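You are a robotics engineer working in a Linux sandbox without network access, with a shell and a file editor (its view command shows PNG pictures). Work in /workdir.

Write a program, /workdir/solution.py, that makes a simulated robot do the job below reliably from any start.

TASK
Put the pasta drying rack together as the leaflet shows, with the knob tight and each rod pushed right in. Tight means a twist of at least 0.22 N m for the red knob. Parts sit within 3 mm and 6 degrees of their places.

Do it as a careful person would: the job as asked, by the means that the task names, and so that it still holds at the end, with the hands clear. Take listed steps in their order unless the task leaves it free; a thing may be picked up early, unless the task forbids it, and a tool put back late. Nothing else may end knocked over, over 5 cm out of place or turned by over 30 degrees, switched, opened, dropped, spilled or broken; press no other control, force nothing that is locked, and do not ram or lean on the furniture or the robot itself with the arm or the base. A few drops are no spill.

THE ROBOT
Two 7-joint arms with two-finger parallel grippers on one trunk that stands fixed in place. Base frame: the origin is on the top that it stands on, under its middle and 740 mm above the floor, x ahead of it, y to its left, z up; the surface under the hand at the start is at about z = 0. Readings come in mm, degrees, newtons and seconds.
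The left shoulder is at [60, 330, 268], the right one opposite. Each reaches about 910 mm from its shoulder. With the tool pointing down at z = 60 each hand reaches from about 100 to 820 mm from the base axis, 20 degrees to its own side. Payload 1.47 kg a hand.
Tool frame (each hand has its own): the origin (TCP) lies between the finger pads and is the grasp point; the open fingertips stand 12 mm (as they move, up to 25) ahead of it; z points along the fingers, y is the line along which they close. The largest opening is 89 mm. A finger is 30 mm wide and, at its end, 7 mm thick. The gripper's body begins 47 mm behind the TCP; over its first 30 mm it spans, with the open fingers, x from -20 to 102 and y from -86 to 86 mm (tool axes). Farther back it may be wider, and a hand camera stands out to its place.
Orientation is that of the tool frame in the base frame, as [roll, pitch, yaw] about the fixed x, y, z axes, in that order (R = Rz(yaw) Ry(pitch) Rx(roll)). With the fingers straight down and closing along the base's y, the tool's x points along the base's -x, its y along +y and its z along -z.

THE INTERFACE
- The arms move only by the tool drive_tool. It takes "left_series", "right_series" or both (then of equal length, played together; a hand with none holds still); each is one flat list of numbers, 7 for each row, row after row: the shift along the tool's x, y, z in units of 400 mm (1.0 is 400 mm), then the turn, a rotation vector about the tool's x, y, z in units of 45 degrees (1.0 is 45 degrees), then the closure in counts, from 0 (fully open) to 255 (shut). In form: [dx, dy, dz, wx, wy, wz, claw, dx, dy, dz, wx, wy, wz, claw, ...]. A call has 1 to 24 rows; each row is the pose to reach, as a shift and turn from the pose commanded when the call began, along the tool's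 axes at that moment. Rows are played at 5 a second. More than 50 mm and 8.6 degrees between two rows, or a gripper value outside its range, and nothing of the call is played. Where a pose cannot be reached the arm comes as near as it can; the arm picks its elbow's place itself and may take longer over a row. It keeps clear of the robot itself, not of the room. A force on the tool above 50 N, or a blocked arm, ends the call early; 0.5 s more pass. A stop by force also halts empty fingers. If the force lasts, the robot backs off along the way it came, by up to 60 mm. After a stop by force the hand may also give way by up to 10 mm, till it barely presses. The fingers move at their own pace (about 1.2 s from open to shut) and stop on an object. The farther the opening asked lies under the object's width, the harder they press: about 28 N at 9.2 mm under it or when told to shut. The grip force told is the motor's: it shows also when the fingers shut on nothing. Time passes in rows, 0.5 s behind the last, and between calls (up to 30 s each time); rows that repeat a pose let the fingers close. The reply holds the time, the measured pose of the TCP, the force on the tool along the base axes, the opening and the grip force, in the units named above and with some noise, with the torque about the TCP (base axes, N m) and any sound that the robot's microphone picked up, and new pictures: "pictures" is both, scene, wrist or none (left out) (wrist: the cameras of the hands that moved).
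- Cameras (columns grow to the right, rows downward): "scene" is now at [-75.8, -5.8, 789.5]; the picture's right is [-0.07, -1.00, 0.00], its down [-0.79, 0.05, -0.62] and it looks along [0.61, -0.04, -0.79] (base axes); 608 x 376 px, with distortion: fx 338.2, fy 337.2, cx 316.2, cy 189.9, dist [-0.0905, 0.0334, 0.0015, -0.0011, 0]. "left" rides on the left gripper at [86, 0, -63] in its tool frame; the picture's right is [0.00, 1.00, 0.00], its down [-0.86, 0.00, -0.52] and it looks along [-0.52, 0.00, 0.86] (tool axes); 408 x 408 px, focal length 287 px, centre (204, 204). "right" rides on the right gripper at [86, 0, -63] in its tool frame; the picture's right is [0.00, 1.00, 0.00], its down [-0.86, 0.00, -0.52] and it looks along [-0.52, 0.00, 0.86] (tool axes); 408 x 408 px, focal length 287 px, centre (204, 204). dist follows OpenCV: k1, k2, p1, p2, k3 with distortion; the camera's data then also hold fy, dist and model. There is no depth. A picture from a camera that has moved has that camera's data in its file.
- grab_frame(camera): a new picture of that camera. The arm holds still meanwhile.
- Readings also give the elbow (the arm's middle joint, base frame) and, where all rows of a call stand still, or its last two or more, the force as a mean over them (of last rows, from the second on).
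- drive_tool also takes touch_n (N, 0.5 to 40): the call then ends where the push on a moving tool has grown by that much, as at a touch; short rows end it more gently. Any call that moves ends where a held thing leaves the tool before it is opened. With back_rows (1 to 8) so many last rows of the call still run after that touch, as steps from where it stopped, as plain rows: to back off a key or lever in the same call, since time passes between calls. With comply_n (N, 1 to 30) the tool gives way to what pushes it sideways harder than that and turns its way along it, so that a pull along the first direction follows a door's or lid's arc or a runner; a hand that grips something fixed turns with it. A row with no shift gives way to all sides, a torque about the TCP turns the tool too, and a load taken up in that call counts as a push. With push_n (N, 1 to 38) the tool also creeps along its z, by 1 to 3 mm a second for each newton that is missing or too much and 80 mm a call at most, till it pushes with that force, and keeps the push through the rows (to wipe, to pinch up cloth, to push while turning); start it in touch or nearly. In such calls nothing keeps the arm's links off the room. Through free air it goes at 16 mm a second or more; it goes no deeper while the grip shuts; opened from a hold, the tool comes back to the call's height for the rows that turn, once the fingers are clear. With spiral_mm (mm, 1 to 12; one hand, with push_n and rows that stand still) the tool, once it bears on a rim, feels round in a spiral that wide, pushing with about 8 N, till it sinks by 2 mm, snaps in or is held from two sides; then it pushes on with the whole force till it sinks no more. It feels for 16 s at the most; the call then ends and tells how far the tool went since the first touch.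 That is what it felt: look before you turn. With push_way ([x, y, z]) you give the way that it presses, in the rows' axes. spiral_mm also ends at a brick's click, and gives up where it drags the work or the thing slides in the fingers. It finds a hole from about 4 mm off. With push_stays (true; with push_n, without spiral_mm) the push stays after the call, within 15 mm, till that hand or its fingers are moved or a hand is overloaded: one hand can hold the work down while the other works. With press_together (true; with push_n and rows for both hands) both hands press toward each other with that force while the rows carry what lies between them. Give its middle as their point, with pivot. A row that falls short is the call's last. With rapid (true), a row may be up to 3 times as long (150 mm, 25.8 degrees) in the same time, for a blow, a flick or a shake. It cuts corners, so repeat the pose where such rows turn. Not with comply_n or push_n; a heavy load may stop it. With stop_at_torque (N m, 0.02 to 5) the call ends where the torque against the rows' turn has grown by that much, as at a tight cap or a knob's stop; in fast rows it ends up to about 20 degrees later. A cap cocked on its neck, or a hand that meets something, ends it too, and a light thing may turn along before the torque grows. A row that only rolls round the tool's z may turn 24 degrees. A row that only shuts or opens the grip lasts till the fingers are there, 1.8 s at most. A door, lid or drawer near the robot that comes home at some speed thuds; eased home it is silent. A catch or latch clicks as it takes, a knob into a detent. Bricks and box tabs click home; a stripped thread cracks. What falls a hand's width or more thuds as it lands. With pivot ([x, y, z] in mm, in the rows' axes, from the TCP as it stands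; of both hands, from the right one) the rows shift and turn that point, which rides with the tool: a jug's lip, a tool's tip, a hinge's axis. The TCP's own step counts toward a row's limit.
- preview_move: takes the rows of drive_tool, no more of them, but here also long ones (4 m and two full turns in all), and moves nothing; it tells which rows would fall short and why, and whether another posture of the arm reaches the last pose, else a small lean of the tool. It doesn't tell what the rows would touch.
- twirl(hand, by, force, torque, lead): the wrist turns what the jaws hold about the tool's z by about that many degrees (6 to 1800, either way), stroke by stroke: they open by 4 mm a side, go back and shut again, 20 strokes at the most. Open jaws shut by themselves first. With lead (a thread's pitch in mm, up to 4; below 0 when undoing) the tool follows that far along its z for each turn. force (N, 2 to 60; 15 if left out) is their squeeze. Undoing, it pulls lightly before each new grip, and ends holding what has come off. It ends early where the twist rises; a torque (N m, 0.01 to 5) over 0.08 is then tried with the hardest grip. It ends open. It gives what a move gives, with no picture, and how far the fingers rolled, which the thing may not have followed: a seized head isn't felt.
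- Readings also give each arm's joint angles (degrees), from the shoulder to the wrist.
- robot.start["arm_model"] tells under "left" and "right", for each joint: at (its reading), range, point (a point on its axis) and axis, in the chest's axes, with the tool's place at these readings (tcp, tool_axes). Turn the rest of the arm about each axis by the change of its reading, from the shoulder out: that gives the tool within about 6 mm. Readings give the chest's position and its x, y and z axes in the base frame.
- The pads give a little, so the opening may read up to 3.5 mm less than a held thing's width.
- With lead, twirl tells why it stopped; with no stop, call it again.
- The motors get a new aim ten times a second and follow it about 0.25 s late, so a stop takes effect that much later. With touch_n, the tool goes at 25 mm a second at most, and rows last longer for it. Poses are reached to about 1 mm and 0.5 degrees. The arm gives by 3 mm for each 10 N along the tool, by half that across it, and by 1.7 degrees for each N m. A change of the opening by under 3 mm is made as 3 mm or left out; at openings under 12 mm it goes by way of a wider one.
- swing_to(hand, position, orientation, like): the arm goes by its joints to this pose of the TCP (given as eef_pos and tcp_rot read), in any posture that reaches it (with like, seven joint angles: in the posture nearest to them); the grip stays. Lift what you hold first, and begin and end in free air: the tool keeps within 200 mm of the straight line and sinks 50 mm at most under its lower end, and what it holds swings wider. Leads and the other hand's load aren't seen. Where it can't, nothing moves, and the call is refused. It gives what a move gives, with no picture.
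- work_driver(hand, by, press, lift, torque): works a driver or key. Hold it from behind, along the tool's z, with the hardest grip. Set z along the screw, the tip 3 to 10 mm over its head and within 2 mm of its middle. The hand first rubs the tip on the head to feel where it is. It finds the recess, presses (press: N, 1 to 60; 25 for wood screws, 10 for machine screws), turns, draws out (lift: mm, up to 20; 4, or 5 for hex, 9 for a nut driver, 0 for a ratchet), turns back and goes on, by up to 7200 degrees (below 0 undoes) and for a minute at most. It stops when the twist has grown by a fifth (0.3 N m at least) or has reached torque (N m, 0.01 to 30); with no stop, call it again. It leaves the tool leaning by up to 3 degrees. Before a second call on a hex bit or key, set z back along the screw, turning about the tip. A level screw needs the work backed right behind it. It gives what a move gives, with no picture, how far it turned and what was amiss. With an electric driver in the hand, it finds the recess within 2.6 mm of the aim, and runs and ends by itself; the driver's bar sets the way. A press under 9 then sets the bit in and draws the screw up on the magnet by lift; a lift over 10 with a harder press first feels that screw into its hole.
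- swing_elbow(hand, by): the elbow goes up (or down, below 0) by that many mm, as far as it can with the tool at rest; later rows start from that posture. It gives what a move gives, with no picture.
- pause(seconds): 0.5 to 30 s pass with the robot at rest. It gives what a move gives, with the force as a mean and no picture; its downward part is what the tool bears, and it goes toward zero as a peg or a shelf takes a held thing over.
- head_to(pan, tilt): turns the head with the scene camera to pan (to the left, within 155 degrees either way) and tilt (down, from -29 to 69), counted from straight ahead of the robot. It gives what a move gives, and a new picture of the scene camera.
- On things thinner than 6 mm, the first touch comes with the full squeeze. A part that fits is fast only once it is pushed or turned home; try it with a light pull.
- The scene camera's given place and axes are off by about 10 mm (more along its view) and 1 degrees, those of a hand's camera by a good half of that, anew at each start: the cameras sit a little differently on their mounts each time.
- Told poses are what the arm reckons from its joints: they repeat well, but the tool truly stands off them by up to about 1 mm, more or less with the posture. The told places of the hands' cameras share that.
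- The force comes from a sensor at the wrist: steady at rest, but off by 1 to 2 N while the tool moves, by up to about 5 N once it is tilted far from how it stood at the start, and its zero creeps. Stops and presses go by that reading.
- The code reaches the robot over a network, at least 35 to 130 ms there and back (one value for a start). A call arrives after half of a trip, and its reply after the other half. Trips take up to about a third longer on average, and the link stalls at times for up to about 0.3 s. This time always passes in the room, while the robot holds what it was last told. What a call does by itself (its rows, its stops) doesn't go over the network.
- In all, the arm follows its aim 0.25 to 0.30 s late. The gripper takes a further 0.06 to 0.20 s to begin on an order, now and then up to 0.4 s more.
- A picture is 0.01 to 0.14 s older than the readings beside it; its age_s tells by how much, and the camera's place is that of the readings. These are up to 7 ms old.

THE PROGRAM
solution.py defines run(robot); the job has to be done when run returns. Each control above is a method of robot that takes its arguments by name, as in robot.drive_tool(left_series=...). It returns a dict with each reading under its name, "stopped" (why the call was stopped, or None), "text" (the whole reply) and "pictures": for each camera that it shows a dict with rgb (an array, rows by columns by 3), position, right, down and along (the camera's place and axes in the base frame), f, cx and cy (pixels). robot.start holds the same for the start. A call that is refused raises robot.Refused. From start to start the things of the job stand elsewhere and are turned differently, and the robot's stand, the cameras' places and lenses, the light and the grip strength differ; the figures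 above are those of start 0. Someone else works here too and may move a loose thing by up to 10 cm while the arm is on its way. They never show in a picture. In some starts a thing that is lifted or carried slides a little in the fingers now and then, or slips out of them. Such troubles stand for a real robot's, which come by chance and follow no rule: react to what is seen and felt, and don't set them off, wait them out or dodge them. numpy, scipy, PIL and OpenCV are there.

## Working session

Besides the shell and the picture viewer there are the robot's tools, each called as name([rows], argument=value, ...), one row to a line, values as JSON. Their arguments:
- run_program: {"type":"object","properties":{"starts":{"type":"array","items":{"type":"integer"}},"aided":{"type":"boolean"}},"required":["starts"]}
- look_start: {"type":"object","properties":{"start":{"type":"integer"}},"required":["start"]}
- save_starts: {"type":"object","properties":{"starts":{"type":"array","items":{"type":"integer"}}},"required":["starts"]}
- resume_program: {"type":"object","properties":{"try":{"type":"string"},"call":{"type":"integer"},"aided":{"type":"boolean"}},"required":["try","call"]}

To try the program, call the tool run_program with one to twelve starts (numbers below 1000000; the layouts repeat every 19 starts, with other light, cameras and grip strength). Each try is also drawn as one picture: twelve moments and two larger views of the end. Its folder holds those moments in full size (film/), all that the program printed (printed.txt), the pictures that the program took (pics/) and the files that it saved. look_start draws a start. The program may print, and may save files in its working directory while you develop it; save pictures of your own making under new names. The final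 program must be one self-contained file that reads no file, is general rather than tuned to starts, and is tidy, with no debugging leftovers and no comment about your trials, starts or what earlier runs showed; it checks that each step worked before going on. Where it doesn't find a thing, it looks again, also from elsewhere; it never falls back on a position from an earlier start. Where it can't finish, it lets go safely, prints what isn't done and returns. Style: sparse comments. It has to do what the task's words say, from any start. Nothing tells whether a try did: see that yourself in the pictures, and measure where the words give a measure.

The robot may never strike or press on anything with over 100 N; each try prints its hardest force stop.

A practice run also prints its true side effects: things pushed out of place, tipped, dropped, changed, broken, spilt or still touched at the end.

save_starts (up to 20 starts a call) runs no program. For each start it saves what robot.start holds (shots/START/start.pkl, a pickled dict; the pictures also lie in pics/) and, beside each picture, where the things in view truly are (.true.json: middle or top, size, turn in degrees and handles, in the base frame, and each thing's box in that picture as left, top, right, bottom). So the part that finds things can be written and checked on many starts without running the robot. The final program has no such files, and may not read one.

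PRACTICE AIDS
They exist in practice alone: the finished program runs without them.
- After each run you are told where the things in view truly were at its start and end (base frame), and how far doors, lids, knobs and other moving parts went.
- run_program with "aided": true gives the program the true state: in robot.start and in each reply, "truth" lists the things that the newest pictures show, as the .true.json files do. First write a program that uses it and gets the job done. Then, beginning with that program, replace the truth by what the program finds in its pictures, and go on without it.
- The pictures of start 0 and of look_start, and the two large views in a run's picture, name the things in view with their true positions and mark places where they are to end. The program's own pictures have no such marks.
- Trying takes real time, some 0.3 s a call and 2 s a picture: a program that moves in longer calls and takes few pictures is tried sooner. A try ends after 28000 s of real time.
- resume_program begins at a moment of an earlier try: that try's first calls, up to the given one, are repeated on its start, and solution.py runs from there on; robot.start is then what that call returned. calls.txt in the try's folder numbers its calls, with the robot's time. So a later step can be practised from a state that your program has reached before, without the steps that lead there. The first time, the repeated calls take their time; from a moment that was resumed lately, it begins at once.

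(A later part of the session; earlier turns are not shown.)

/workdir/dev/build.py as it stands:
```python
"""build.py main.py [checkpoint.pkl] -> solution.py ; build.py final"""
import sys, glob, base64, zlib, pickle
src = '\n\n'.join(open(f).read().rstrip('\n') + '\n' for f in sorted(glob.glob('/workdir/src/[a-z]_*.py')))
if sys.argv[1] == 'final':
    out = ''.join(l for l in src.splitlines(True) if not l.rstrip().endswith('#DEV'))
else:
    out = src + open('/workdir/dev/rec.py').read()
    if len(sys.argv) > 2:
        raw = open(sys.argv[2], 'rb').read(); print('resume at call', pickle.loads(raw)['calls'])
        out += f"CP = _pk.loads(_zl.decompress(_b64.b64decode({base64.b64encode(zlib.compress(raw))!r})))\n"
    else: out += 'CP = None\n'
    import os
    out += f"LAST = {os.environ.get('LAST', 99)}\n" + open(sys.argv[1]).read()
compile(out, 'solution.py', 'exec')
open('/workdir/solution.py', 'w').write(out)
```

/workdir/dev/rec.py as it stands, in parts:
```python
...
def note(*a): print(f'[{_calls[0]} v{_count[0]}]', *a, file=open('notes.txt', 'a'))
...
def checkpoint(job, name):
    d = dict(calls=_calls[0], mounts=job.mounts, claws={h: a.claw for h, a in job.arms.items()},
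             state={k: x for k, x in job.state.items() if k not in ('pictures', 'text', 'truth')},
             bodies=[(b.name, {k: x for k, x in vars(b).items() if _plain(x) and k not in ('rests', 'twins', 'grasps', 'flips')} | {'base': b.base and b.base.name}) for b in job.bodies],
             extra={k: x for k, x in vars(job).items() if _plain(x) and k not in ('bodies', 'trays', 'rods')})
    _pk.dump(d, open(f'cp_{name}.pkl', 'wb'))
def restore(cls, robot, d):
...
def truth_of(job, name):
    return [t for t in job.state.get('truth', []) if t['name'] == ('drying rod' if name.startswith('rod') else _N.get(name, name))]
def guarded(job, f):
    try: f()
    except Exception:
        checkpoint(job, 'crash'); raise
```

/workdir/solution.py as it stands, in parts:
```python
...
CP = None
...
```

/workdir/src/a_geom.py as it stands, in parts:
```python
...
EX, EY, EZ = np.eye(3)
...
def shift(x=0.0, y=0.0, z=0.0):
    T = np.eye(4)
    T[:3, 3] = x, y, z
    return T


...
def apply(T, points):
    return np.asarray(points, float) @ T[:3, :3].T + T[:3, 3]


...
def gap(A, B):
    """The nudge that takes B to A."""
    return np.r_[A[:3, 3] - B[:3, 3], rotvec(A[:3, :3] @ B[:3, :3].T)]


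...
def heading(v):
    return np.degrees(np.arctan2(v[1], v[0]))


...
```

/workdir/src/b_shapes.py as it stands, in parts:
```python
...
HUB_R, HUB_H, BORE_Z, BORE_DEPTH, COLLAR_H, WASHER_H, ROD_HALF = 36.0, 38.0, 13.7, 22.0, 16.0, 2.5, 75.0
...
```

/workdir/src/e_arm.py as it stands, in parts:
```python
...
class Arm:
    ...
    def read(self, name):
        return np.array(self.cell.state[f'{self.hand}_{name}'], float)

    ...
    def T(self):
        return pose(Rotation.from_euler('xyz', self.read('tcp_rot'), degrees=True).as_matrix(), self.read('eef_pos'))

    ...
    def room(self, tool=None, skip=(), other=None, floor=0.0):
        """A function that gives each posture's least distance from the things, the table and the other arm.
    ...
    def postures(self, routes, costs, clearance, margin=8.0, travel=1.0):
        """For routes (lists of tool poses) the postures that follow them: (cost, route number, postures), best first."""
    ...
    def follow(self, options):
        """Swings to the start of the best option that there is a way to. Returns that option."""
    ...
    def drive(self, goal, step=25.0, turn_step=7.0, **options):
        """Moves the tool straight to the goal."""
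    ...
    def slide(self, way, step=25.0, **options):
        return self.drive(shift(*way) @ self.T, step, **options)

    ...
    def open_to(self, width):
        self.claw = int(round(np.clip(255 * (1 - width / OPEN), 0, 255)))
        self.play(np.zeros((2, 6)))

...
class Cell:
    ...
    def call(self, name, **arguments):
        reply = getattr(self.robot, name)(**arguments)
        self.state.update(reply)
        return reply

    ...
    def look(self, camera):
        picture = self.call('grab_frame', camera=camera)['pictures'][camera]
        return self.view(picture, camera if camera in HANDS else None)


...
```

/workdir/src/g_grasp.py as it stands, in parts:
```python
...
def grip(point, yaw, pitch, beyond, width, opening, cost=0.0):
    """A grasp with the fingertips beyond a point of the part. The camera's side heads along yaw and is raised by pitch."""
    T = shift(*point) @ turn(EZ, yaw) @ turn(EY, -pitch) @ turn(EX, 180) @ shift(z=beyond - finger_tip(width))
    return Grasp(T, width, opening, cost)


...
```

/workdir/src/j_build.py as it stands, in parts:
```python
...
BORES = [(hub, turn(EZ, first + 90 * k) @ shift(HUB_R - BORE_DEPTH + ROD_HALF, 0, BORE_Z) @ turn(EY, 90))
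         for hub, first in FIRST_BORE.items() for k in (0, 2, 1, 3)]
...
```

View /workdir/runs/027_start2/film.png

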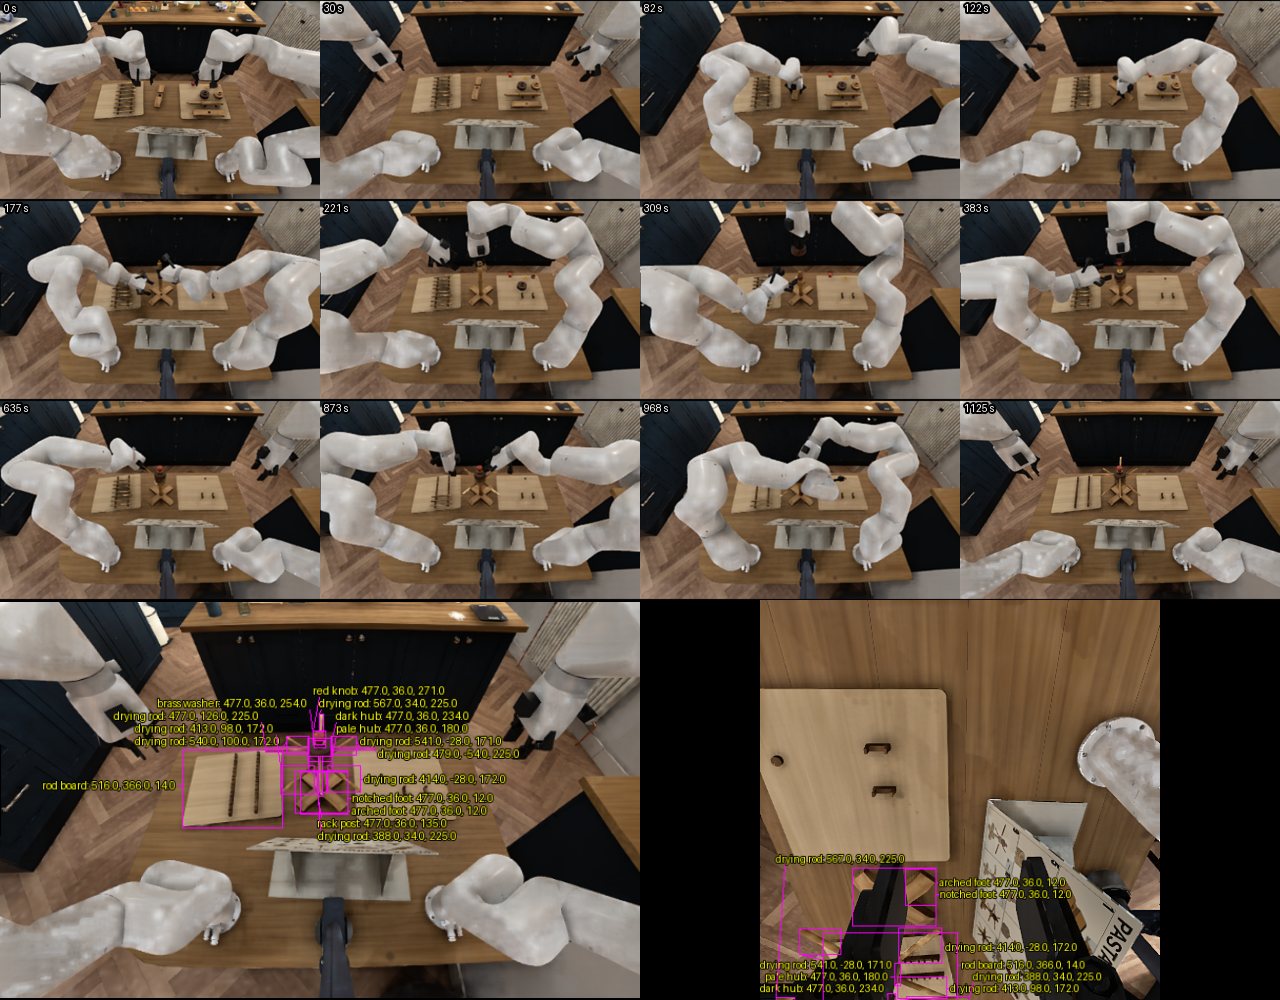

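```bash
cd /workdir; cat runs/027_start2/notes.txt | cut -c1-230 | head -230
```

```text
[0 v0] == 0 finding the parts t=0 real=0
[1 v1] leaflet 0.71 [293.93 -27.43  -0.12]
[25 v11] calibration [np.float64(0.77), np.float64(0.83), np.float64(0.74), np.float64(0.65), np.float64(0.81), np.float64(0.68)]
[29 v13] slots [np.float64(0.32), np.float64(0.78), np.float64(0.79), np.float64(0.78), np.float64(0.76), np.float64(0.78), np.float64(0.76), np.float64(0.78), np.float64(0.73), np.float64(0.51)]
[29 v13] arched foot 0.85
[29 v13] post 0.81
[29 v13] pale hub 0.78
[29 v13] dark hub 0.84
[29 v13] collar 0.87
[29 v13] washer 0.87
[29 v13] knob 0.77
[29 v13] == 1 the notched foot t=49 real=65
[29 v13] site [476.88  35.69] 45.0 28.17289881057411
[32 v14] take notched foot: left cost 2.8 w44 tilt 0 seen 0.83 [ 0.39 -0.05 -0.27 -0.18  0.29  0.04]
[37 v15]  width 44.0 in hand 0.67 [ 0.47  0.36 -0.22  0.08  0.9  -0.32] force [ 0.2 -0.1 -1.9]
[41 v16]  put down [-0.1  -0.87 -0.42 -0.49 -0.16 -0.27]
[44 v17]  foot 0.78 [476.94  34.75  -0.1 ]
[44 v17] == 2 the arched foot t=96 real=106
[48 v18] take arched foot: right cost 3.8 w44 tilt 0 seen 0.85 [ 0.01  0.88 -0.1   0.24  0.18 -0.05]
[53 v19]  width 44.0 in hand 0.76 [ 0.47 -0.56 -0.39  0.61  0.05 -0.14] force [ 0.1 -0.1 -1.5]
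[58 v19]  watch (250, 240, 70, 0) blur 0.27
[60 v21]    notc 0.78 arch 0.77 [ 0.17 -0.42 -0.2  -0.01  0.   -0.  ] [ 0.31  0.16 -0.2  -0.01  0.02 -0.01]
[63 v23]    notc 0.78 arch 0.82 [-0.15 -0.17 -0.06 -0.01 -0.01  0.12] [ 0.14  0.01 -0.09  0.01  0.13 -0.03]
[70 v23]  down True [ 0.02 -0.59  0.44 -0.39 -0.19  0.11] [-0.3  0.   0. ]
[74 v25]    notc 0.78 arch 0.86 [-0.32 -0.73 -0.02  0.08  0.28  0.17] [-0.32 -0.73 -0.02  0.08  0.28  0.17]
[74 v25]  off [-0.11  0.28  0.06  0.14 -0.24 -0.03]
[74 v25] == 3 the post t=146 real=161
[77 v26] take post: right cost 2.2 w15.2 tilt 25 seen 0.72 [ 0.21 -0.15  0.23 -0.04  0.05 -0.03]
[82 v27]  width 16.0 in hand 0.67 [ 1.28  0.24 -0.15 -0.15  0.36 -0.02] force [-0.5  0.  -0.9]
[84 v27] REFUSED swing_to it found no way there; nothing moved
[90 v27]  watch (180, 260, 30, 180) blur 0.38
[92 v29]    notc 0.85 arch 0.80 post 0.61 [-0.06  0.13 -0.04 -0.07 -0.26  0.06] [ 0.32  0.2   0.36 -0.09  0.1  -0.02]
[95 v31]    notc 0.86 arch 0.79 post 0.68 [ 0.35 -0.2   0.02 -0.04  0.05 -0.01] [-0.6  -0.98 -0.24  0.25 -0.15  0.15]
[98 v33]    notc 0.85 arch 0.80 post 0.68 [ 0.03  0.18  0.01 -0.01 -0.01 -0.04] [-0.14 -0.13 -0.08  0.02 -0.03  0.03]
[102 v33]  down False [ 0.2   0.12  0.34  0.16 -0.11  0.13] [-0.5 -1.2  3.3]
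[106 v35]    notc 0.84 arch 0.76 post 0.64 [ 0.15  0.04 -0.22  0.06 -0.12 -0.19] [ 0.15  0.04 -0.22  0.06 -0.12 -0.19]
[106 v35]  off [-0.09  0.13 -0.22  0.05  0.1  -0.23]
[106 v35] == 4 the pale hub t=191 real=217
[110 v36] take pale hub: right cost 3.6 w34 tilt 0 seen 0.83 [-0.21  1.17  0.2   0.34  0.27 -1.53]
[115 v37]  width 33.6 in hand 0.65 [ 0.48 -0.39 -0.28  0.15  0.02 -0.07] force [-0.1 -0.2 -0.3]
[120 v37]  watch (250, 280, 70, 0) blur 0.27
[122 v39]    notc 0.80 arch 0.81 post 0.73 pale 0.72 [-0.82  0.28  0.04  0.03  0.22  0.77] [ 0.21  0.01 -0.01 -0.02  0.09  0.36]
[125 v41]    notc 0.81 arch 0.78 post 0.72 pale 0.75 [ 0.22  0.48  0.24  0.01 -0.05 -1.28] [-0.11  0.02  0.19  0.03 -0.05 -0.08]
[132 v41]  down False [-0.75  0.49 10.73 -0.13  0.1   0.29] [ 0.3  0.  -0.1]
[136 v43]    notc 0.85 arch 0.80 post 0.68 pale 0.76 [-0.1  -0.12  0.5  -0.44 -0.04  0.84] [-0.1  -0.12  0.5  -0.44 -0.04  0.84]
[136 v43]  off [-0.05 -0.21  0.47 -0.26  0.27  0.32]
[136 v43] == 5 the collar t=239 real=278
[141 v44] take collar: right cost 4.0 w34 tilt 1 seen 0.82 [-0.09  1.25 -0.15  0.29  0.04 -0.05]
[146 v45]  width 33.6 in hand 0.71 [-1.47  0.2   0.89 -0.08 -0.72  0.55] force [ 0.  -0.2 -0.1]
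[152 v45]  watch (180, 320, 50, 180) blur 0.16
[154 v47]    notc 0.81 arch 0.80 post 0.57 pale 0.71 coll 0.75 [-0.31  0.11 -0.32  0.34  0.05  0.6 ] [ 0.73  0.3  -0.49 -0.14  0.24 -0.43]
[157 v49]    notc 0.80 arch 0.81 post 0.56 pale 0.66 coll 0.72 [ 0.18 -0.38  0.14 -0.04 -0.1   0.01] [-0.21 -0.08  0.37  0.2   0.08  0.48]
[165 v49]  down False [ 0.12  0.11  0.26  0.28 -0.23  0.41] [ 0.  -0.3  0.4]
[169 v51]    notc 0.82 arch 0.81 post 0.64 pale 0.72 coll 0.71 [ 0.24  0.05 -0.5   0.24  0.24 -0.22] [ 0.24  0.05 -0.5   0.24  0.24 -0.22]
[169 v51]  off [-0.15 -0.14 -0.33  0.25 -0.08 -1.35]
[169 v51] == 6 the dark hub t=292 real=352
[174 v52] take dark hub: right cost 2.9 w34 tilt 0 seen 0.83 [-0.29  0.94  0.02  0.23  0.09 -0.1 ]
[179 v53]  width 34.0 in hand 0.73 [ 0.43  0.02 -0.22 -0.1  -0.01 -0.56] force [-0.2 -0.1 -0.3]
[183 v53]  watch (180, 300, 50, 180) blur 0.18
[185 v55]    notc 0.83 arch 0.80 post 0.66 pale 0.71 coll 0.65 dark 0.76 [ 0.03 -0.03  0.33 -0.2  -0.07 -0.68] [ 0.3   0.15 -0.06 -0.03 -0.05 -0.04]
[188 v57]    notc 0.86 arch 0.81 post 0.60 pale 0.71 coll 0.61 dark 0.76 [ 0.16  0.17  0.15 -0.05  0.03 -0.06] [ 0.    0.02  0.1   0.01 -0.01  0.13]
[191 v57]  down False [0.48 0.3  0.46 0.02 0.15 0.03] [-0.7 -0.5  3.6]
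[195 v59]    notc 0.88 arch 0.80 post 0.64 pale 0.65 dark 0.74 coll 0.00 [-0.34  0.09  0.   -0.01 -0.19  0.36] [-0.2   0.02  0.22  0.13 -0.15 -1.48]
[195 v59]  off [ 0.11 -0.16  0.19  0.11 -0.08 -0.61]
[195 v59] == 7 the washer t=329 real=409
[198 v60] take washer: right cost 3.9 w34 tilt 0 seen 0.86 [-0.51  0.74  0.22  0.36  0.17 -0.  ]
[203 v61]  width 32.4 in hand 0.81 [-0.82 -0.03 -0.09  0.19 -0.4   0.01] force [-0.2 -0.3  0.3]
[207 v61]  watch (180, 300, 50, 180) blur 0.18
[209 v63]    notc 0.87 arch 0.81 post 0.68 pale 0.63 dark 0.74 coll 0.00 wash 0.82 [-0.09 -0.16  0.15  0.03  0.03  0.19] [ 0.16  0.11 -0.23 -0.03  0.06 -0.01]
[212 v65]    notc 0.88 arch 0.82 post 0.68 pale 0.63 dark 0.71 coll 0.00 wash 0.84 [ 0.09 -0.22 -0.06  0.04  0.01  0.03] [ 0.19  0.05 -0.17 -0.01 -0.01 -0.01]
[217 v65]  down False [ 0.33  0.37  2.7   0.   -0.1  -0.25] [ 0.2 -0.1  1.2]
[221 v67]    notc 0.87 arch 0.82 post 0.67 pale 0.64 dark 0.71 coll 0.00 wash 0.79 [-0.31  0.02  0.29 -0.37 -0.1   0.03] [-0.31  0.02  0.29 -0.37 -0.1   0.03]
[221 v67]  off [-0.19  0.17  0.18 -0.32  0.18  0.01]
[221 v67] == 8 the knob t=364 real=462
[225 v68] take knob: right cost 3.0 w34 tilt 1 seen 0.68 [-0.76 -0.14  0.26 -0.26  0.34  0.03]
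[230 v69]  width 33.6 in hand 0.69 [ 0.16  0.38 -0.54 -0.4  -1.06 -0.05] force [-0.1 -0.3  0.2]
[236 v69]  watch (180, 300, 85, 0) blur 0.19
[238 v71]    notc 0.73 arch 0.74 post 0.49 pale 0.79 dark 0.76 coll 0.61 wash 0.77 knob 0.60 [ 0.45 -0.08 -0.37  0.28  0.13  0.17] [ 0.03 -0.13  0.2   0.32 -0.33  0.06]
[241 v73]    notc 0.78 arch 0.74 post 0.62 pale 0.77 dark 0.77 coll 0.58 wash 0.77 knob 0.57 [ 0.11  0.09  0.06  0.04  0.05 -0.06] [-0.13 -0.17  0.48  0.25  0.35  0.07]
[248 v73]  down True [ 0.15  0.29  7.03  0.55 -0.04  0.12] [ 0.  -0.4  0.9]
[252 v75]    notc 0.75 arch 0.76 post 0.48 pale 0.77 dark 0.78 coll 0.60 wash 0.74 knob 0.52 [-0.32 -0.55  0.14  0.49 -1.05  1.62] [-0.32 -0.55  0.14  0.49 -1.05  1.62]
[252 v75]  off [ 0.24  0.37  7.11  0.03 -1.39  1.46]
[252 v75] == 9 tightening the knob t=408 real=512
[258 v75]  team 3.0 [-0.  0. -1.] aide [-0.42 -0.9  -0.09] 65
[260 v77]    notc 0.78 arch 0.67 post 0.75 pale 0.65 dark 0.70 coll 0.63 wash 0.37 knob 0.66 [ 0.31  0.25 -0.06 -0.97  1.03 -2.83]
[262 v77]  hold None 71.6 [-1.3  1.1 -2.5]
[264 v79]    notc 0.62 arch 0.19 post 0.76 pale 0.70 dark 0.70 coll 0.00 wash 0.38 knob 0.57 [-0.37 -0.35  0.32 -0.1  -0.24  1.3 ]
[267 v79]  twirl None 900.0 7 2.1 48.8 [-0.1 -0.3  0.4] [ 0.04 -0.02  0.  ]
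[268 v79]  twirl None 900.0 7 6.4 48.8 [-0.1 -0.2  0.5] [ 0.03 -0.01  0.  ]
[269 v79]  twirl the twist at the wrist rose to the torque asked for 396.0 5 8.1 49.2 [0.1 0.1 0.8] [0.01 0.03 0.  ]
[273 v81]    notc 0.64 arch 0.27 post 0.78 pale 0.70 dark 0.72 coll 0.00 wash 0.41 knob 0.52 [ 0.41  0.04  0.14 -0.23 -0.02 -2.17]
[273 v81]  knob [ 0.14  0.07  0.19 -0.18  0.04 -1.03]
[275 v81] == 10 rod 1 t=613 real=886
[279 v82] take rod 1: left cost 1.2 w10 tilt 0 seen 0.81 [-0.16 -0.71  0.07  0.21  0.04  0.08]
[284 v83]  width 9.6 in hand 0.71 [-0.26  0.07 -0.42 -0.02 -0.81 -0.06] force [-0.2  0.2 -0.2]
[288 v83]  team -1.8 [ 0.35 -0.35 -0.87] aide [-0.49  0.51 -0.71] -46
[290 v85]    notc 0.79 arch 0.73 post 0.75 pale 0.76 dark 0.71 coll 0.56 wash 0.57 knob 0.42 [-0.5   0.11 -0.13  0.18  0.1   1.85]
[297 v85]  hold None 33.2 [ 0.5 -0.3  0.5]
[299 v87]    notc 0.84 arch 0.72 post 0.74 pale 0.74 dark 0.66 coll 0.54 wash 0.50 knob 0.43 rod  0.74 [ 0.31  0.61  0.24  0.02  0.01 -1.08] [ 0.06  0.11 -0.12 -0.08 -0.2  -0.02]
[302 v89]    notc 0.78 arch 0.74 post 0.73 pale 0.73 dark 0.66 coll 0.51 wash 0.49 knob 0.42 rod  0.76 [-0.05 -0.09 -0.1  -0.02 -0.05  0.91] [-0.    0.09 -0.21 -0.06 -0.09 -0.03]
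[305 v91]    notc 0.81 arch 0.73 post 0.75 pale 0.73 dark 0.65 coll 0.51 wash 0.49 knob 0.42 rod  0.79 [-0.11  0.05  0.03  0.01  0.    0.3 ] [ 0.21 -0.07 -0.09  0.07  0.13  0.01]
[308 v91]  in True [0.27 0.78 0.15] 0.27952138886614175 -0.3526903920283193
[312 v93]    notc 0.85 arch 0.77 post 0.77 pale 0.78 dark 0.64 coll 0.63 wash 0.49 knob 0.46 rod  0.75 [-0.71 -0.13  0.06 -0.02 -0.01  0.03] [ 0.25 -0.27 -0.77 -0.04  0.05 -0.07]
[312 v93]  sits [ 3.07 -0.78  0.54  0.11  2.   -0.  ]
[314 v93] == 11 rod 2 t=671 real=992
[318 v94] take rod 2: left cost 3.0 w10 tilt 0 seen 0.84 [-0.37 -0.21  0.    0.45  0.05 -0.2 ]
[323 v95]  width 9.6 in hand 0.72 [-0.41 -0.05 -1.21  0.04 -1.33 -0.04] force [-0.2  0.1 -0.2]
[328 v95]  team -0.4 [ 0.34 -0.37 -0.86] aide [-0.5   0.5  -0.71] -46
[330 v97]    notc 0.87 arch 0.67 post 0.82 pale 0.72 dark 0.73 coll 0.52 wash 0.63 knob 0.43 [-0.35 -0.75 -0.26  0.05  0.11 -0.29]
[332 v97]  hold None 33.6 [ 0.5 -0.1  0.7]
[334 v99]    notc 0.89 arch 0.67 post 0.78 pale 0.73 dark 0.61 coll 0.57 wash 0.47 knob 0.43 rod  0.75 [ 0.23  0.35  0.18  0.02 -0.14 -0.62] [-0.13 -0.03  0.02  0.05 -0.19  0.  ]
[337 v101]    notc 0.88 arch 0.71 post 0.80 pale 0.73 dark 0.62 coll 0.57 wash 0.45 knob 0.44 rod  0.75 [-0.06  0.01 -0.08  0.04  0.06  0.3 ] [-0.02 -0.05 -0.13  0.04  0.02 -0.01]
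[339 v101]   dab [ 1.38  1.67 -0.19] [-0.7  1.  -0.4]
[342 v101]   dab [2.18 0.37 0.31] [-0.6  0.7 -0.7]
[346 v101]   dab [0.68 2.17 0.71] [-0.8  0.7 -0.6]
[349 v101]   dab [ 0.67  0.69 -2.1 ] [-0.6  0.9 -0.1]
[356 v101]   dab [2.64 1.63 0.58] [-0.4  0.6 -1.7]
[362 v101]  in True [-0.77 -1.83 -1.51] 0.35506074235817847 -0.850838589516061
[366 v103]    notc 0.85 arch 0.72 post 0.81 pale 0.74 dark 0.61 coll 0.63 wash 0.52 knob 0.51 rod  0.81 [ 0.83  1.49  0.31 -0.   -0.12 -0.89] [-0.53  1.14 -1.03  0.05 -0.17 -0.27]
[366 v103]  sits [ 3.27  1.09  1.12 -1.02  2.06  0.02]
[368 v103] == 12 rod 3 t=752 real=1187
[373 v104] take rod 3: left cost 1.4 w10 tilt 0 seen 0.84 [-0.67 -0.4   0.04  0.47  0.07 -0.15]
[378 v105]  width 9.6 in hand 0.69 [ 0.09  0.04  0.35 -0.01  0.94  0.03] force [-0.3  0.3 -0.1]
[382 v105]  team -2.2 [-0.35 -0.36 -0.87] aide [ 0.21  0.68 -0.71] -107
[384 v107]    notc 0.85 arch 0.80 post 0.82 pale 0.69 dark 0.75 coll 0.51 wash 0.74 knob 0.42 [-0.21 -0.64 -0.68 -0.04 -0.    0.21]
[386 v107]  hold None 33.6 [ 0.4 -0.6  0.7]
[388 v109]    notc 0.85 arch 0.81 post 0.74 pale 0.69 dark 0.68 coll 0.59 wash 0.56 knob 0.45 rod  0.68 [ 0.37  0.49  0.26 -0.04 -0.02  0.46] [-0.05  0.02 -0.27  0.01 -0.06 -0.  ]
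[391 v111]    notc 0.82 arch 0.80 post 0.79 pale 0.70 dark 0.71 coll 0.60 wash 0.57 knob 0.47 rod  0.68 [ 0.08  0.23 -0.    0.04  0.03  0.29] [-0.1   0.    0.18  0.02 -0.02 -0.03]
[395 v111]  in True [ 1.01  0.45 -0.49] 0.7857466412937792 -0.7133737909759301
[399 v113]    notc 0.85 arch 0.82 post 0.82 pale 0.67 dark 0.68 coll 0.70 wash 0.49 knob 0.44 rod  0.59 [ 1.52 -0.68 -0.16 -0.02  0.07 -0.11] [-1.4  -0.37 -0.05  1.43  1.34  0.78]
[399 v113]  sits [ 2.29 -0.21  2.35  0.46  0.09 -0.01]
[401 v113] == 13 rod 4 t=801 real=1277
[404 v114] take rod 4: left cost 3.6 w10 tilt 0 seen 0.86 [-0.51  0.26  0.07 -0.18 -0.03 -0.19]
[409 v115]  width 9.6 in hand 0.72 [ 0.38  0.07  0.23 -0.02  0.65 -0.03] force [-0.4  0.3 -0.6]
[413 v115]  team 1.5 [-0.36 -0.34 -0.87] aide [ 0.2   0.68 -0.71] -106
[415 v117]    notc 0.77 arch 0.77 post 0.66 pale 0.65 dark 0.75 coll 0.49 wash 0.67 knob 0.46 [-0.24 -1.   -0.31  0.12  0.06 -0.37]
[419 v117]  hold None 33.6 [ 0.5 -0.5  0.6]
[421 v119]    notc 0.77 arch 0.78 post 0.67 pale 0.70 dark 0.69 coll 0.58 wash 0.55 knob 0.46 rod  0.73 [ 0.03  0.32  0.38 -0.   -0.03  0.21] [ 0.2   0.06 -0.32 -0.03 -0.17 -0.01]
[424 v121]    notc 0.80 arch 0.78 post 0.64 pale 0.68 dark 0.70 coll 0.64 wash 0.54 knob 0.43 rod  0.73 [ 0.21  0.5   0.07 -0.05 -0.    0.89] [-0.08  0.07  0.27 -0.04 -0.04  0.  ]
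[427 v123]    notc 0.80 arch 0.77 post 0.64 pale 0.69 dark 0.71 coll 0.64 wash 0.57 knob 0.45 rod  0.73 [-0.24 -0.53 -0.23  0.06 -0.05 -0.29] [ 0.1  -0.03 -0.43  0.04 -0.18 -0.02]
[433 v123]  in True [-0.06 -0.12 -0.17] -1.3427342650371394 0.14274444910702958
[437 v125]    notc 0.87 arch 0.81 post 0.65 pale 0.71 dark 0.64 coll 0.72 wash 0.47 knob 0.47 rod  0.65 [-0.76  0.94  0.19 -0.05  0.01  0.37] [ 0.29 -1.11  0.19 -0.06  0.03 -0.97]
[437 v125]  sits [ 2.2  -0.27  2.25  0.64  1.96 -0.01]
[439 v125] == 14 rod 5 t=852 real=1384
[443 v126] take rod 5: left cost 1.4 w10 tilt 0 seen 0.88 [-0.72 -0.02  0.09  0.36  0.04 -0.27]
[448 v127]  width 9.6 in hand 0.69 [-0.01  0.2   0.07 -0.14  0.24  0.01] force [-0.2  0.3 -0.5]
[452 v127]  team -2.3 [-0.01  0.   -1.  ] aide [-0.49  0.5  -0.71] -45
[454 v129]    notc 0.80 arch 0.86 post 0.56 pale 0.62 dark 0.73 coll 0.50 wash 0.63 knob 0.48 [-0.25 -0.23  0.07  0.01  0.06 -1.13]
[456 v129]  hold None 33.2 [ 0.3 -0.3  0.4]
[458 v131]    notc 0.78 arch 0.83 post 0.48 pale 0.73 dark 0.59 coll 0.53 wash 0.44 knob 0.48 rod  0.76 [-0.06  0.32  0.24 -0.08 -0.04 -0.37] [-0.04 -0.09 -0.03  0.08  0.09  0.02]
[461 v133]    notc 0.78 arch 0.82 post 0.55 pale 0.71 dark 0.63 coll 0.54 wash 0.50 knob 0.47 rod  0.67 [ 0.06  0.16 -0.3  -0.01  0.    0.21] [ 0.    0.04  0.15 -0.01  0.15  0.03]
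[463 v133]   dab [ 0.33 -3.73 -0.01] [-0.9 -0.2 -0.8]
[467 v133]  in True [ 0.11  0.29 -0.03] 1.5136473480749335 -0.7102677285687139
[471 v135]    notc 0.78 arch 0.81 post 0.68 pale 0.71 dark 0.68 coll 0.47 wash 0.63 knob 0.38 rod  0.84 [ 0.7  -1.01 -0.43  0.21  0.19  0.4 ] [-1.05 -0.9  -0.07  0.1   0.06  0.95]
[471 v135]  sits [ 3.09  0.33  0.05 -0.16  2.12  0.  ]
[473 v135] == 15 rod 6 t=906 real=1498
[478 v136] take rod 6: left cost 4.8 w10 tilt 0 seen 0.90 [-1.33 -0.19  0.05  0.17  0.03 -0.33]
[483 v137]  width 9.6 in hand 0.67 [ 0.14  0.23  0.5  -0.17  1.43  0.06] force [-0.3  0.3 -0.3]
[490 v137]  team 1.1 [ 0.87  0.01 -0.49] aide [-0.49  0.52 -0.7 ] -46
[492 v139]    notc 0.85 arch 0.76 post 0.71 pale 0.71 dark 0.71 coll 0.58 wash 0.56 knob 0.50 [-0.93  0.35  0.46 -0.11 -0.16 -0.27]
[494 v139]  hold None 33.2 [ 0.2 -0.3  0.5]
[496 v141]    notc 0.81 arch 0.75 post 0.73 pale 0.71 dark 0.62 coll 0.49 wash 0.49 knob 0.39 rod  0.78 [-0.21  0.51 -0.53 -0.05 -0.03  0.24] [ 0.21  0.01 -0.43  0.01 -0.13 -0.  ]
[499 v143]    notc 0.80 arch 0.76 post 0.68 pale 0.75 dark 0.59 coll 0.49 wash 0.51 knob 0.40 rod  0.78 [-0.3  -0.6   0.23  0.12 -0.08  0.86] [-0.32  0.01  0.75 -0.01  0.04 -0.02]
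[502 v145]    notc 0.82 arch 0.75 post 0.65 pale 0.73 dark 0.60 coll 0.49 wash 0.50 knob 0.41 rod  0.77 [ 0.27 -0.25 -0.16  0.02  0.   -0.55] [ 0.03  0.06 -0.48 -0.05 -0.28 -0.03]
[506 v145]   dab [-0.72  5.21 -0.79] [-0.9  2.3 -2.2]
[509 v145]   dab [0.32 2.95 0.23] [-0.7  0.7 -1.8]
[512 v145]   dab [-2.09  1.71  1.59] [-1.1  0.5 -0.9]
[515 v145]   dab [ 1.1   3.16 -0.77] [-0.7  0.5 -1. ]
[518 v145]   dab [0.7  3.1  2.43] [-0.3  0.4 -0.9]
[523 v145]   dab [2.67 4.29 0.31] [-0.8  0.7 -0.9]
[530 v145]   dab [-0.13  4.32 -3.19] [-0.9  0.2 -0.9]
[537 v145]  in True [-1.87 -1.44 -4.34] -0.9613553632312684 -0.11685003121380537
[541 v147]    notc 0.80 arch 0.72 post 0.59 pale 0.38 dark 0.33 coll 0.19 wash 0.50 knob 0.25 rod  0.75 [-0.73  2.59  0.81 -0.28 -0.06 -0.13] [-1.79  0.31  1.14 -1.03 -0.2   1.05]
[541 v147]  sits [ 2.13 -0.39  1.78 -1.38  1.26  0.02]
[543 v147] == 16 rod 7 t=1007 real=1752
[548 v148] take rod 7: left cost 1.8 w10 tilt 0 seen 0.87 [-2.05  0.03  0.02  0.37  0.04 -0.31]
[553 v149]  width 9.6 in hand 0.68 [ 0.15 -0.24  0.31  0.19  1.16  0.24] force [-0.3  0.1 -0.2]
[559 v149]  team -3.0 [ 0.02 -0.5  -0.86] aide [-0.1   0.41 -0.91] -76
[561 v151]    notc 0.78 arch 0.81 post 0.78 pale 0.60 dark 0.79 coll 0.00 wash 0.61 knob 0.57 [ 1.24 -1.83 -0.63  0.18  0.21 -0.03]
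[564 v151]  hold None 33.6 [ 0.3 -0.2  0.4]
[566 v153]    notc 0.82 arch 0.82 post 0.76 pale 0.67 dark 0.64 coll 0.00 wash 0.62 knob 0.39 rod  0.75 [-0.1   0.34  0.14 -0.02 -0.07  0.81] [-0.27 -0.01  0.11  0.04 -0.25 -0.04]
[569 v155]    notc 0.80 arch 0.82 post 0.71 pale 0.66 dark 0.65 coll 0.00 wash 0.62 knob 0.43 rod  0.80 [-0.08 -0.09 -0.06  0.02 -0.06  0.2 ] [-0.04  0.05  0.21 -0.02  0.02 -0.01]
[572 v155]  in True [ 0.08 -0.41 -0.  ] 1.8129436862624204 -0.8026285087340257
[576 v157]    notc 0.80 arch 0.79 post 0.72 pale 0.75 dark 0.69 coll 0.26 wash 0.62 knob 0.42 rod  0.85 [ 0.7   0.23 -0.13 -0.07  0.12  0.2 ] [-0.59 -0.67 -0.69 -0.09  0.08  0.79]
[576 v157]  sits [ 3.02  0.99  1.29 -1.04  2.04  0.02]
[578 v157] == 17 rod 8 t=1060 real=1854
[582 v158] take rod 8: left cost 1.6 w10 tilt 0 seen 0.86 [-2.55  0.4  -0.02  0.2   0.02 -0.26]
[587 v159]  width 9.6 in hand 0.71 [ 0.38 -0.05  0.55  0.07  1.33  0.06] force [-0.6  0.3 -0.4]
[594 v159]  team -3.3 [-0.03 -0.5  -0.86] aide [ 0.11  0.4  -0.91] -105
[596 v161]    notc 0.84 arch 0.67 post 0.65 pale 0.58 dark 0.76 coll 0.00 wash 0.69 knob 0.49 [-0.57 -0.92  0.4   0.11 -0.03 -0.92]
[601 v161]  hold None 33.6 [ 0.5 -0.4  0.4]
[603 v163]    notc 0.84 arch 0.73 post 0.68 pale 0.60 dark 0.66 coll 0.00 wash 0.61 knob 0.38 rod  0.73 [ 0.47  0.92 -0.11 -0.07 -0.03 -0.99] [ 0.08  0.11 -0.46 -0.07  0.02 -0.03]
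[606 v165]    notc 0.87 arch 0.71 post 0.68 pale 0.60 dark 0.69 coll 0.00 wash 0.62 knob 0.40 rod  0.73 [-0.04 -0.12  0.14  0.04  0.    0.71] [-0.05 -0.11  0.19  0.08 -0.02  0.1 ]
[613 v165]  in True [-0.34  0.08 -0.13] -0.3984740827987348 -0.10085869534161192
[617 v167]    notc 0.86 arch 0.70 post 0.65 pale 0.72 dark 0.71 coll 0.29 wash 0.66 knob 0.39 rod  0.78 [-0.92  0.54 -0.1  -0.1  -0.11 -0.07] [ 0.19  0.19 -0.62 -0.07 -0.02 -0.21]
[617 v167]  sits [ 3.12 -0.41  1.07  0.4   2.13 -0.01]
```

```bash
cd /workdir; cat > dev/m1.py <<'EOF'
def show(job, tag):
    job.look('scene')
    note(tag, [(t['centre'], t.get('tilt'), t.get('turn')) for t in truth_of(job, 'rod') if t['centre'][2] > 100], [(t['centre']) for t in truth_of(job, 'pale hub')])
def run(robot):
    job = restore(Builder, robot, CP)
    def body():
        hub = job.parts['pale hub']
        show(job, 'before')
        note(truth_of(job, 'rod')[:1])
        L, R = job.arms['left'], job.arms['right']
        ends = {}
        for arm, (name, bore) in ((L, BORES[0]), (R, BORES[1])):
            B = hub.T @ bore
            out = B[:3, 2]
            end = apply(B, (0, 0, ROD_HALF + 1)) - 5 * EZ
            poses = []
            for flip in (90, -90):
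                for pitch in (0, 20, -20):
                    poses.append(grip(end + 7.5 * out, heading(out) + flip, pitch, 7, 0, 0).T)
            arm.open_to(0)
            opts = arm.postures([[shift(*(20 * out + 50 * EZ)) @ T, shift(*20 * out) @ T] for T in poses], [0, 1, 1] * 2, arm.room(), 3)
            _, k, _ = arm.follow(opts)
            arm.drive(shift(*12 * out) @ poses[k], 10)
            ends[arm.hand] = out, poses[k]
            note(arm.hand, k, out, end)
        for arm in (R, L):
            s = arm.slide(-20 * ends[arm.hand][0], 1.4, touch_n=2.5)
            note(arm.hand, 'touch', s, gap(arm.T, ends[arm.hand][1]), arm.force)
        show(job, 'touch')
        base = {a.hand: a.T for a in (L, R)}
        for d in (1.5, 3, 4.5, 6, 7.2, 8.4):
            rows = {}
            for a in (L, R):
                way = a.T[:3, :3].T @ (-ends[a.hand][0]) * (1.5 if d < 7 else 1.2) / 400
                rows[f'{a.hand}_series'] = [float(v) for v in (*way, 0, 0, 0, 255)] * 5
            r = job.call('drive_tool', **rows)
            note(d, r['stopped'], [(f'{a.force @ ends[a.hand][0]:.1f}', f"{(a.T[:3, 3] - base[a.hand][:3, 3]) @ ends[a.hand][0]:.1f}") for a in (L, R)], [l for l in r['text'].splitlines() if 'sound' in l.lower() or 'hear' in l.lower()])
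            show(job, 'pressed')
            if r['stopped'] or max(a.force @ ends[a.hand][0] for a in (L, R)) > 41: break
        rows = {}
        for a in (L, R):
            way = a.T[:3, :3].T @ (ends[a.hand][0]) / 400
            rows[f'{a.hand}_series'] = [float(v) for s in (3, 6, 9, 14, 20, 30) for v in (*way * s, 0, 0, 0, 255)]
        job.call('drive_tool', **rows)
        show(job, 'released')
        checkpoint(job, 'pressed')
    guarded(job, body)
EOF
python3 dev/build.py dev/m1.py runs/027_start2/cp_12.pkl; tail -30 runs/027_start2/printed.txt
```

```text
resume at call 368
```

resume_program(try="027_start2", call=368, aided=true)

```text
start 2: the program ran to its end; ended at 785 s after 28 calls; force stops 0; side effects: none; picture: runs/030_start2/film.png
truly, at the start (base frame, mm): notched foot middle [548.0, 68.0, 12.0], turned -8.0 degrees; arched foot middle [388.0, -280.0, 22.0], turned 90.0 degrees; rack post middle [464.0, -261.0, 35.0], turned -180.0 degrees; pale hub middle [553.0, -385.0, 29.0], turned 90.0 degrees; drying rod middle [654.0, 342.0, 27.0], turned 7.0 degrees; drying rod middle [616.0, 338.0, 27.0], turned 7.0 degrees; drying rod middle [578.0, 333.0, 27.0], turned 7.0 degrees; drying rod middle [541.0, 329.0, 27.0], turned 7.0 degrees; red collar middle [656.0, -388.0, 18.0], turned 136.0 degrees; dark hub middle [553.0, -275.0, 29.0], turned 90.0 degrees; drying rod middle [503.0, 324.0, 27.0], turned 7.0 degrees; drying rod middle [465.0, 320.0, 27.0], turned 7.0 degrees; drying rod middle [427.0, 315.0, 27.0], turned 7.0 degrees; drying rod middle [390.0, 311.0, 27.0], turned 7.0 degrees; brass washer middle [638.0, -320.0, 19.0], turned 90.0 degrees; red knob middle [663.0, -199.0, 26.0], turned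 -129.0 degrees
truly, at the end (base frame, mm): notched foot middle [474.0, 30.0, 12.0], turned -46.0 degrees; arched foot middle [474.0, 30.0, 12.0], turned -136.0 degrees; rack post middle [473.0, 30.0, 135.0], turned 44.0 degrees; pale hub middle [473.0, 30.0, 180.0], turned 135.0 degrees; drying rod middle [537.0, 94.0, 172.0], turned -52.0 degrees; drying rod middle [408.0, -35.0, 171.0], turned -42.0 degrees; drying rod middle [578.0, 333.0, 27.0], turned 7.0 degrees; drying rod middle [540.0, 329.0, 27.0], turned 7.0 degrees; dark hub middle [473.0, 30.0, 234.0], turned 135.0 degrees; drying rod middle [502.0, 324.0, 27.0], turned 7.0 degrees; drying rod middle [465.0, 320.0, 27.0], turned 7.0 degrees; drying rod middle [427.0, 315.0, 27.0], turned 7.0 degrees; drying rod middle [389.0, 311.0, 27.0], turned 7.0 degrees; brass washer middle [473.0, 30.0, 254.0], turned 134.0 degrees; red knob middle [473.0, 30.0, 271.0], turned -122.0 degrees; pasta rack leaflet middle [187.0, -22.0, 133.0], turned 88.0 degrees
```

```bash
cd /workdir; cat runs/030_start2/notes.txt | cut -c1-420; tail -30 runs/030_start2/log.txt | cut -c1-300
```

```text
[369 v1] before [([541.0, 98.0, 172.0], 88, None), ([412.0, -30.0, 171.0], 87, None)] [[478.0, 34.0, 180.0]]
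[369 v1] [{'name': 'drying rod', 'centre': [541.0, 98.0, 172.0], 'size': [10.0, 10.0, 150.0], 'yaw': -53.0, 'tilt': 88, 'foot_top_z': [163.0, 181.0]}]
[374 v1] left 3 [0.72 0.69 0.  ] [596.31 149.1  170.14]
[379 v1] right 3 [-0.72 -0.69 -0.  ] [357.84 -79.02 169.52]
[380 v1] right touch stopped in row 5 (right hand): the force on the tool changed by as much as was asked; the commanded pose now lies on the row's line, as far along as the tool got [-5.72 -6.1   0.19  0.07  0.07  0.17] [0.  0.  0.6]
[381 v1] left touch stopped in row 14 (left hand): the force on the tool changed by as much as was asked; the commanded pose now lies on the row's line, as far along as the tool got [-2.53 -2.28  0.14  0.   -0.   -0.33] [ 0.3  0.6 -0.1]
[382 v2] touch [([535.0, 92.0, 177.0], 91, None), ([407.0, -37.0, 167.0], 84, None)] [[472.0, 28.0, 181.0]]
[383 v2] 1.5 None [('2.5', '-0.7'), ('-0.0', '-1.6')] []
[384 v3] pressed [([534.0, 91.0, 177.0], 91, None), ([407.0, -37.0, 166.0], 84, None)] [[471.0, 27.0, 181.0]]
[385 v3] 3 None [('2.9', '-1.7'), ('0.1', '-3.0')] []
[386 v4] pressed [([534.0, 91.0, 178.0], 91, None), ([406.0, -38.0, 166.0], 84, None)] [[470.0, 27.0, 181.0]]
[387 v4] 4.5 None [('2.9', '-3.7'), ('0.2', '-4.1')] []
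[388 v5] pressed [([532.0, 89.0, 178.0], 91, None), ([404.0, -39.0, 166.0], 84, None)] [[469.0, 25.0, 181.0]]
[389 v5] 6 None [('3.1', '-5.0'), ('0.3', '-6.2')] []
[390 v6] pressed [([531.0, 88.0, 178.0], 91, None), ([403.0, -40.0, 166.0], 83, None)] [[468.0, 24.0, 181.0]]
[391 v6] 7.2 None [('2.8', '-6.2'), ('0.1', '-7.6')] []
[392 v7] pressed [([531.0, 87.0, 178.0], 91, None), ([403.0, -40.0, 165.0], 83, None)] [[467.0, 24.0, 181.0]]
[393 v7] 8.4 None [('3.2', '-6.7'), ('0.4', '-8.8')] []
[394 v8] pressed [([530.0, 87.0, 178.0], 91, None), ([402.0, -41.0, 165.0], 83, None)] [[467.0, 23.0, 181.0]]
[396 v9] released [([538.0, 94.0, 171.0], 88, None), ([409.0, -34.0, 172.0], 88, None)] [[475.0, 31.0, 180.0]]
chest position: [-0.0, -0.0, 268.0]
chest axes: [[1.0, 0.0, 0.0], [0.0, 1.0, 0.0], [0.0, 0.0, 1.0]]
head pan, tilt: [0.1, 56.9]
394 grab_frame {'camera': 'scene'} v7
taken
395 drive_tool {} v8
t: 785.1
left_eef_pos: [615.4, 166.9, 187.4]
left_tcp_rot: [-180.0, 0.0, -46.5]
left_contact_force: [-0.3, 0.1, -0.5]
left_ft_torque: [-0.01, -0.05, -0.01]
left_width: 0.0
left_finger_force: 20.6
left_joint angles: [12.8, 22.8, 4.2, 93.8, -1.8, 63.5, -29.0]
left_elbow: [216.9, 289.7, 518.1]
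right_eef_pos: [330.5, -104.9, 186.9]
right_tcp_rot: [180.0, -0.1, 133.9]
right_contact_force: [0.2, -0.2, 0.4]
right_ft_torque: [0.04, 0.06, 0.0]
right_width: 0.0
right_finger_force: 23.2
right_joint angles: [19.8, -21.2, 18.9, 144.0, 8.2, 56.4, -101.0]
right_elbow: [-2.1, -334.2, 558.9]
left joints allow a turn about the tool's z of: [180.0, -240.0]
right joints allow a turn about the tool's z of: [320.0, -80.0]
chest position: [-0.0, -0.0, 268.0]
chest axes: [[1.0, 0.0, 0.0], [0.0, 1.0, 0.0], [0.0, 0.0, 1.0]]
head pan, tilt: [0.1, 56.9]
396 grab_frame {'camera': 'scene'} v8
taken
```

```bash
cd /workdir; python3 - <<'EOF'
s = open('dev/m1.py').read()
s = s.replace("""            for flip in (90, -90):
                for pitch in (0, 20, -20):
                    poses.append(grip(end + 7.5 * out, heading(out) + flip, pitch, 7, 0, 0).T)
""", """            for flip in (0, 180):
                poses.append(grip(end + 15 * out, heading(out) + flip, 0, 14, 0, 0).T)
""").replace("[0, 1, 1] * 2", "[0, 0]")
s = s.replace("""            s = arm.slide(-20 * ends[arm.hand][0], 1.4, touch_n=2.5)
""", """            s = arm.drive(shift(*2 * ends[arm.hand][0]) @ ends[arm.hand][1], 3)
""")
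s = s.replace("for d in (1.5, 3, 4.5, 6, 7.2, 8.4):", "for d in np.arange(1, 11) * 1.5:").replace("(1.5 if d < 7 else 1.2)", "1.5")
s = s.replace("""            if r['stopped'] or max(a.force @ ends[a.hand][0] for a in (L, R)) > 41: break""", """            if r['stopped'] or max(a.force @ ends[a.hand][0] for a in (L, R)) > 40 or job.state['t'] > 900: break
            if d > 8 and min(a.force @ ends[a.hand][0] for a in (L, R)) < 2: break""")
s = s.replace("checkpoint(job, 'pressed')", "checkpoint(job, 'pressed')")
open('dev/m1.py', 'w').write(s)
EOF
python3 dev/build.py dev/m1.py runs/027_start2/cp_12.pkl
```

```text
resume at call 368
```

resume_program(try="027_start2", call=368, aided=true)

```text
start 2: the program ran to its end; ended at 789 s after 36 calls; force stops 0; side effects: none; picture: runs/031_start2/film.png
truly, at the start (base frame, mm): notched foot middle [548.0, 68.0, 12.0], turned -8.0 degrees; arched foot middle [388.0, -280.0, 22.0], turned 90.0 degrees; rack post middle [464.0, -261.0, 35.0], turned -180.0 degrees; pale hub middle [553.0, -385.0, 29.0], turned 90.0 degrees; drying rod middle [654.0, 342.0, 27.0], turned 7.0 degrees; drying rod middle [616.0, 338.0, 27.0], turned 7.0 degrees; drying rod middle [578.0, 333.0, 27.0], turned 7.0 degrees; drying rod middle [541.0, 329.0, 27.0], turned 7.0 degrees; red collar middle [656.0, -388.0, 18.0], turned 136.0 degrees; dark hub middle [553.0, -275.0, 29.0], turned 90.0 degrees; drying rod middle [503.0, 324.0, 27.0], turned 7.0 degrees; drying rod middle [465.0, 320.0, 27.0], turned 7.0 degrees; drying rod middle [427.0, 315.0, 27.0], turned 7.0 degrees; drying rod middle [390.0, 311.0, 27.0], turned 7.0 degrees; brass washer middle [638.0, -320.0, 19.0], turned 90.0 degrees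; red knob middle [663.0, -199.0, 26.0], turned -129.0 degrees
truly, at the end (base frame, mm): notched foot middle [479.0, 35.0, 12.0], turned -47.0 degrees; arched foot middle [479.0, 35.0, 12.0], turned -136.0 degrees; rack post middle [479.0, 35.0, 135.0], turned 43.0 degrees; pale hub middle [479.0, 35.0, 180.0], turned 135.0 degrees; drying rod middle [542.0, 99.0, 172.0], turned -52.0 degrees; drying rod middle [415.0, -27.0, 172.0], turned -44.0 degrees; drying rod middle [578.0, 333.0, 27.0], turned 7.0 degrees; drying rod middle [540.0, 329.0, 27.0], turned 7.0 degrees; red collar middle [479.0, 35.0, 207.0], turned -135.0 degrees; dark hub middle [479.0, 35.0, 234.0], turned 134.0 degrees; drying rod middle [502.0, 324.0, 27.0], turned 7.0 degrees; drying rod middle [465.0, 320.0, 27.0], turned 7.0 degrees; drying rod middle [427.0, 315.0, 27.0], turned 7.0 degrees; drying rod middle [389.0, 311.0, 27.0], turned 7.0 degrees; brass washer middle [479.0, 35.0, 254.0], turned 134.0 degrees; red knob middle [479.0, 35.0, 271.0], turned -123.0 degrees
```

```bash
cd /workdir; cat runs/031_start2/notes.txt | cut -c1-320
```

```text
[369 v1] before [([541.0, 98.0, 172.0], 88, None), ([412.0, -30.0, 171.0], 87, None)] [[478.0, 34.0, 180.0]]
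[369 v1] [{'name': 'drying rod', 'centre': [541.0, 98.0, 172.0], 'size': [10.0, 10.0, 150.0], 'yaw': -53.0, 'tilt': 88, 'foot_top_z': [163.0, 181.0]}]
[374 v1] left 1 [0.72 0.69 0.  ] [596.31 149.1  170.14]
[379 v1] right 1 [-0.72 -0.69 -0.  ] [357.84 -79.02 169.52]
[380 v1] right touch None [-1.6  -1.42 -0.29  0.01  0.28 -0.43] [-0.4 -0.3  0.6]
[381 v1] left touch None [ 0.75  0.94  0.13 -0.   -0.   -0.03] [-0.3  0.2  0. ]
[382 v2] touch [([541.0, 98.0, 172.0], 88, None), ([412.0, -30.0, 171.0], 88, None)] [[478.0, 34.0, 180.0]]
[383 v2] 1.5 None [('1.8', '-0.8'), ('1.7', '-1.4')] []
[384 v3] pressed [([542.0, 98.0, 171.0], 87, None), ([413.0, -29.0, 172.0], 88, None)] [[479.0, 35.0, 180.0]]
[385 v3] 3.0 None [('3.4', '-0.5'), ('4.7', '-2.0')] []
[386 v4] pressed [([542.0, 99.0, 171.0], 87, None), ([413.0, -28.0, 172.0], 88, None)] [[479.0, 35.0, 180.0]]
[387 v4] 4.5 None [('5.5', '-0.7'), ('7.8', '-2.3')] []
[388 v5] pressed [([542.0, 99.0, 171.0], 87, None), ([414.0, -28.0, 172.0], 88, None)] [[479.0, 35.0, 180.0]]
[389 v5] 6.0 None [('7.8', '-0.3'), ('11.0', '-3.1')] []
[390 v6] pressed [([542.0, 99.0, 171.0], 87, None), ([414.0, -28.0, 172.0], 88, None)] [[479.0, 35.0, 180.0]]
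[391 v6] 7.5 None [('9.0', '-0.5'), ('12.1', '-3.7')] []
[392 v7] pressed [([542.0, 99.0, 171.0], 88, None), ([415.0, -28.0, 172.0], 88, None)] [[479.0, 35.0, 180.0]]
[393 v7] 9.0 None [('11.5', '-0.8'), ('15.1', '-3.7')] []
[394 v8] pressed [([541.0, 99.0, 172.0], 88, None), ([415.0, -27.0, 172.0], 88, None)] [[479.0, 35.0, 180.0]]
[395 v8] 10.5 None [('13.6', '-0.3'), ('17.7', '-4.6')] []
[396 v9] pressed [([542.0, 100.0, 171.0], 88, None), ([416.0, -27.0, 172.0], 88, None)] [[480.0, 35.0, 180.0]]
[397 v9] 12.0 None [('16.7', '0.7'), ('19.6', '-5.4')] []
[398 v10] pressed [([542.0, 101.0, 172.0], 88, None), ([416.0, -27.0, 171.0], 88, None)] [[480.0, 36.0, 180.0]]
[399 v10] 13.5 None [('18.3', '0.8'), ('22.8', '-5.6')] []
[400 v11] pressed [([542.0, 101.0, 172.0], 88, None), ([416.0, -26.0, 171.0], 88, None)] [[480.0, 36.0, 180.0]]
[401 v11] 15.0 None [('19.6', '0.7'), ('24.7', '-5.9')] []
[402 v12] pressed [([542.0, 101.0, 172.0], 88, None), ([416.0, -26.0, 171.0], 87, None)] [[480.0, 36.0, 180.0]]
[404 v13] released [([542.0, 99.0, 172.0], 88, None), ([415.0, -27.0, 172.0], 88, None)] [[479.0, 35.0, 180.0]]
```

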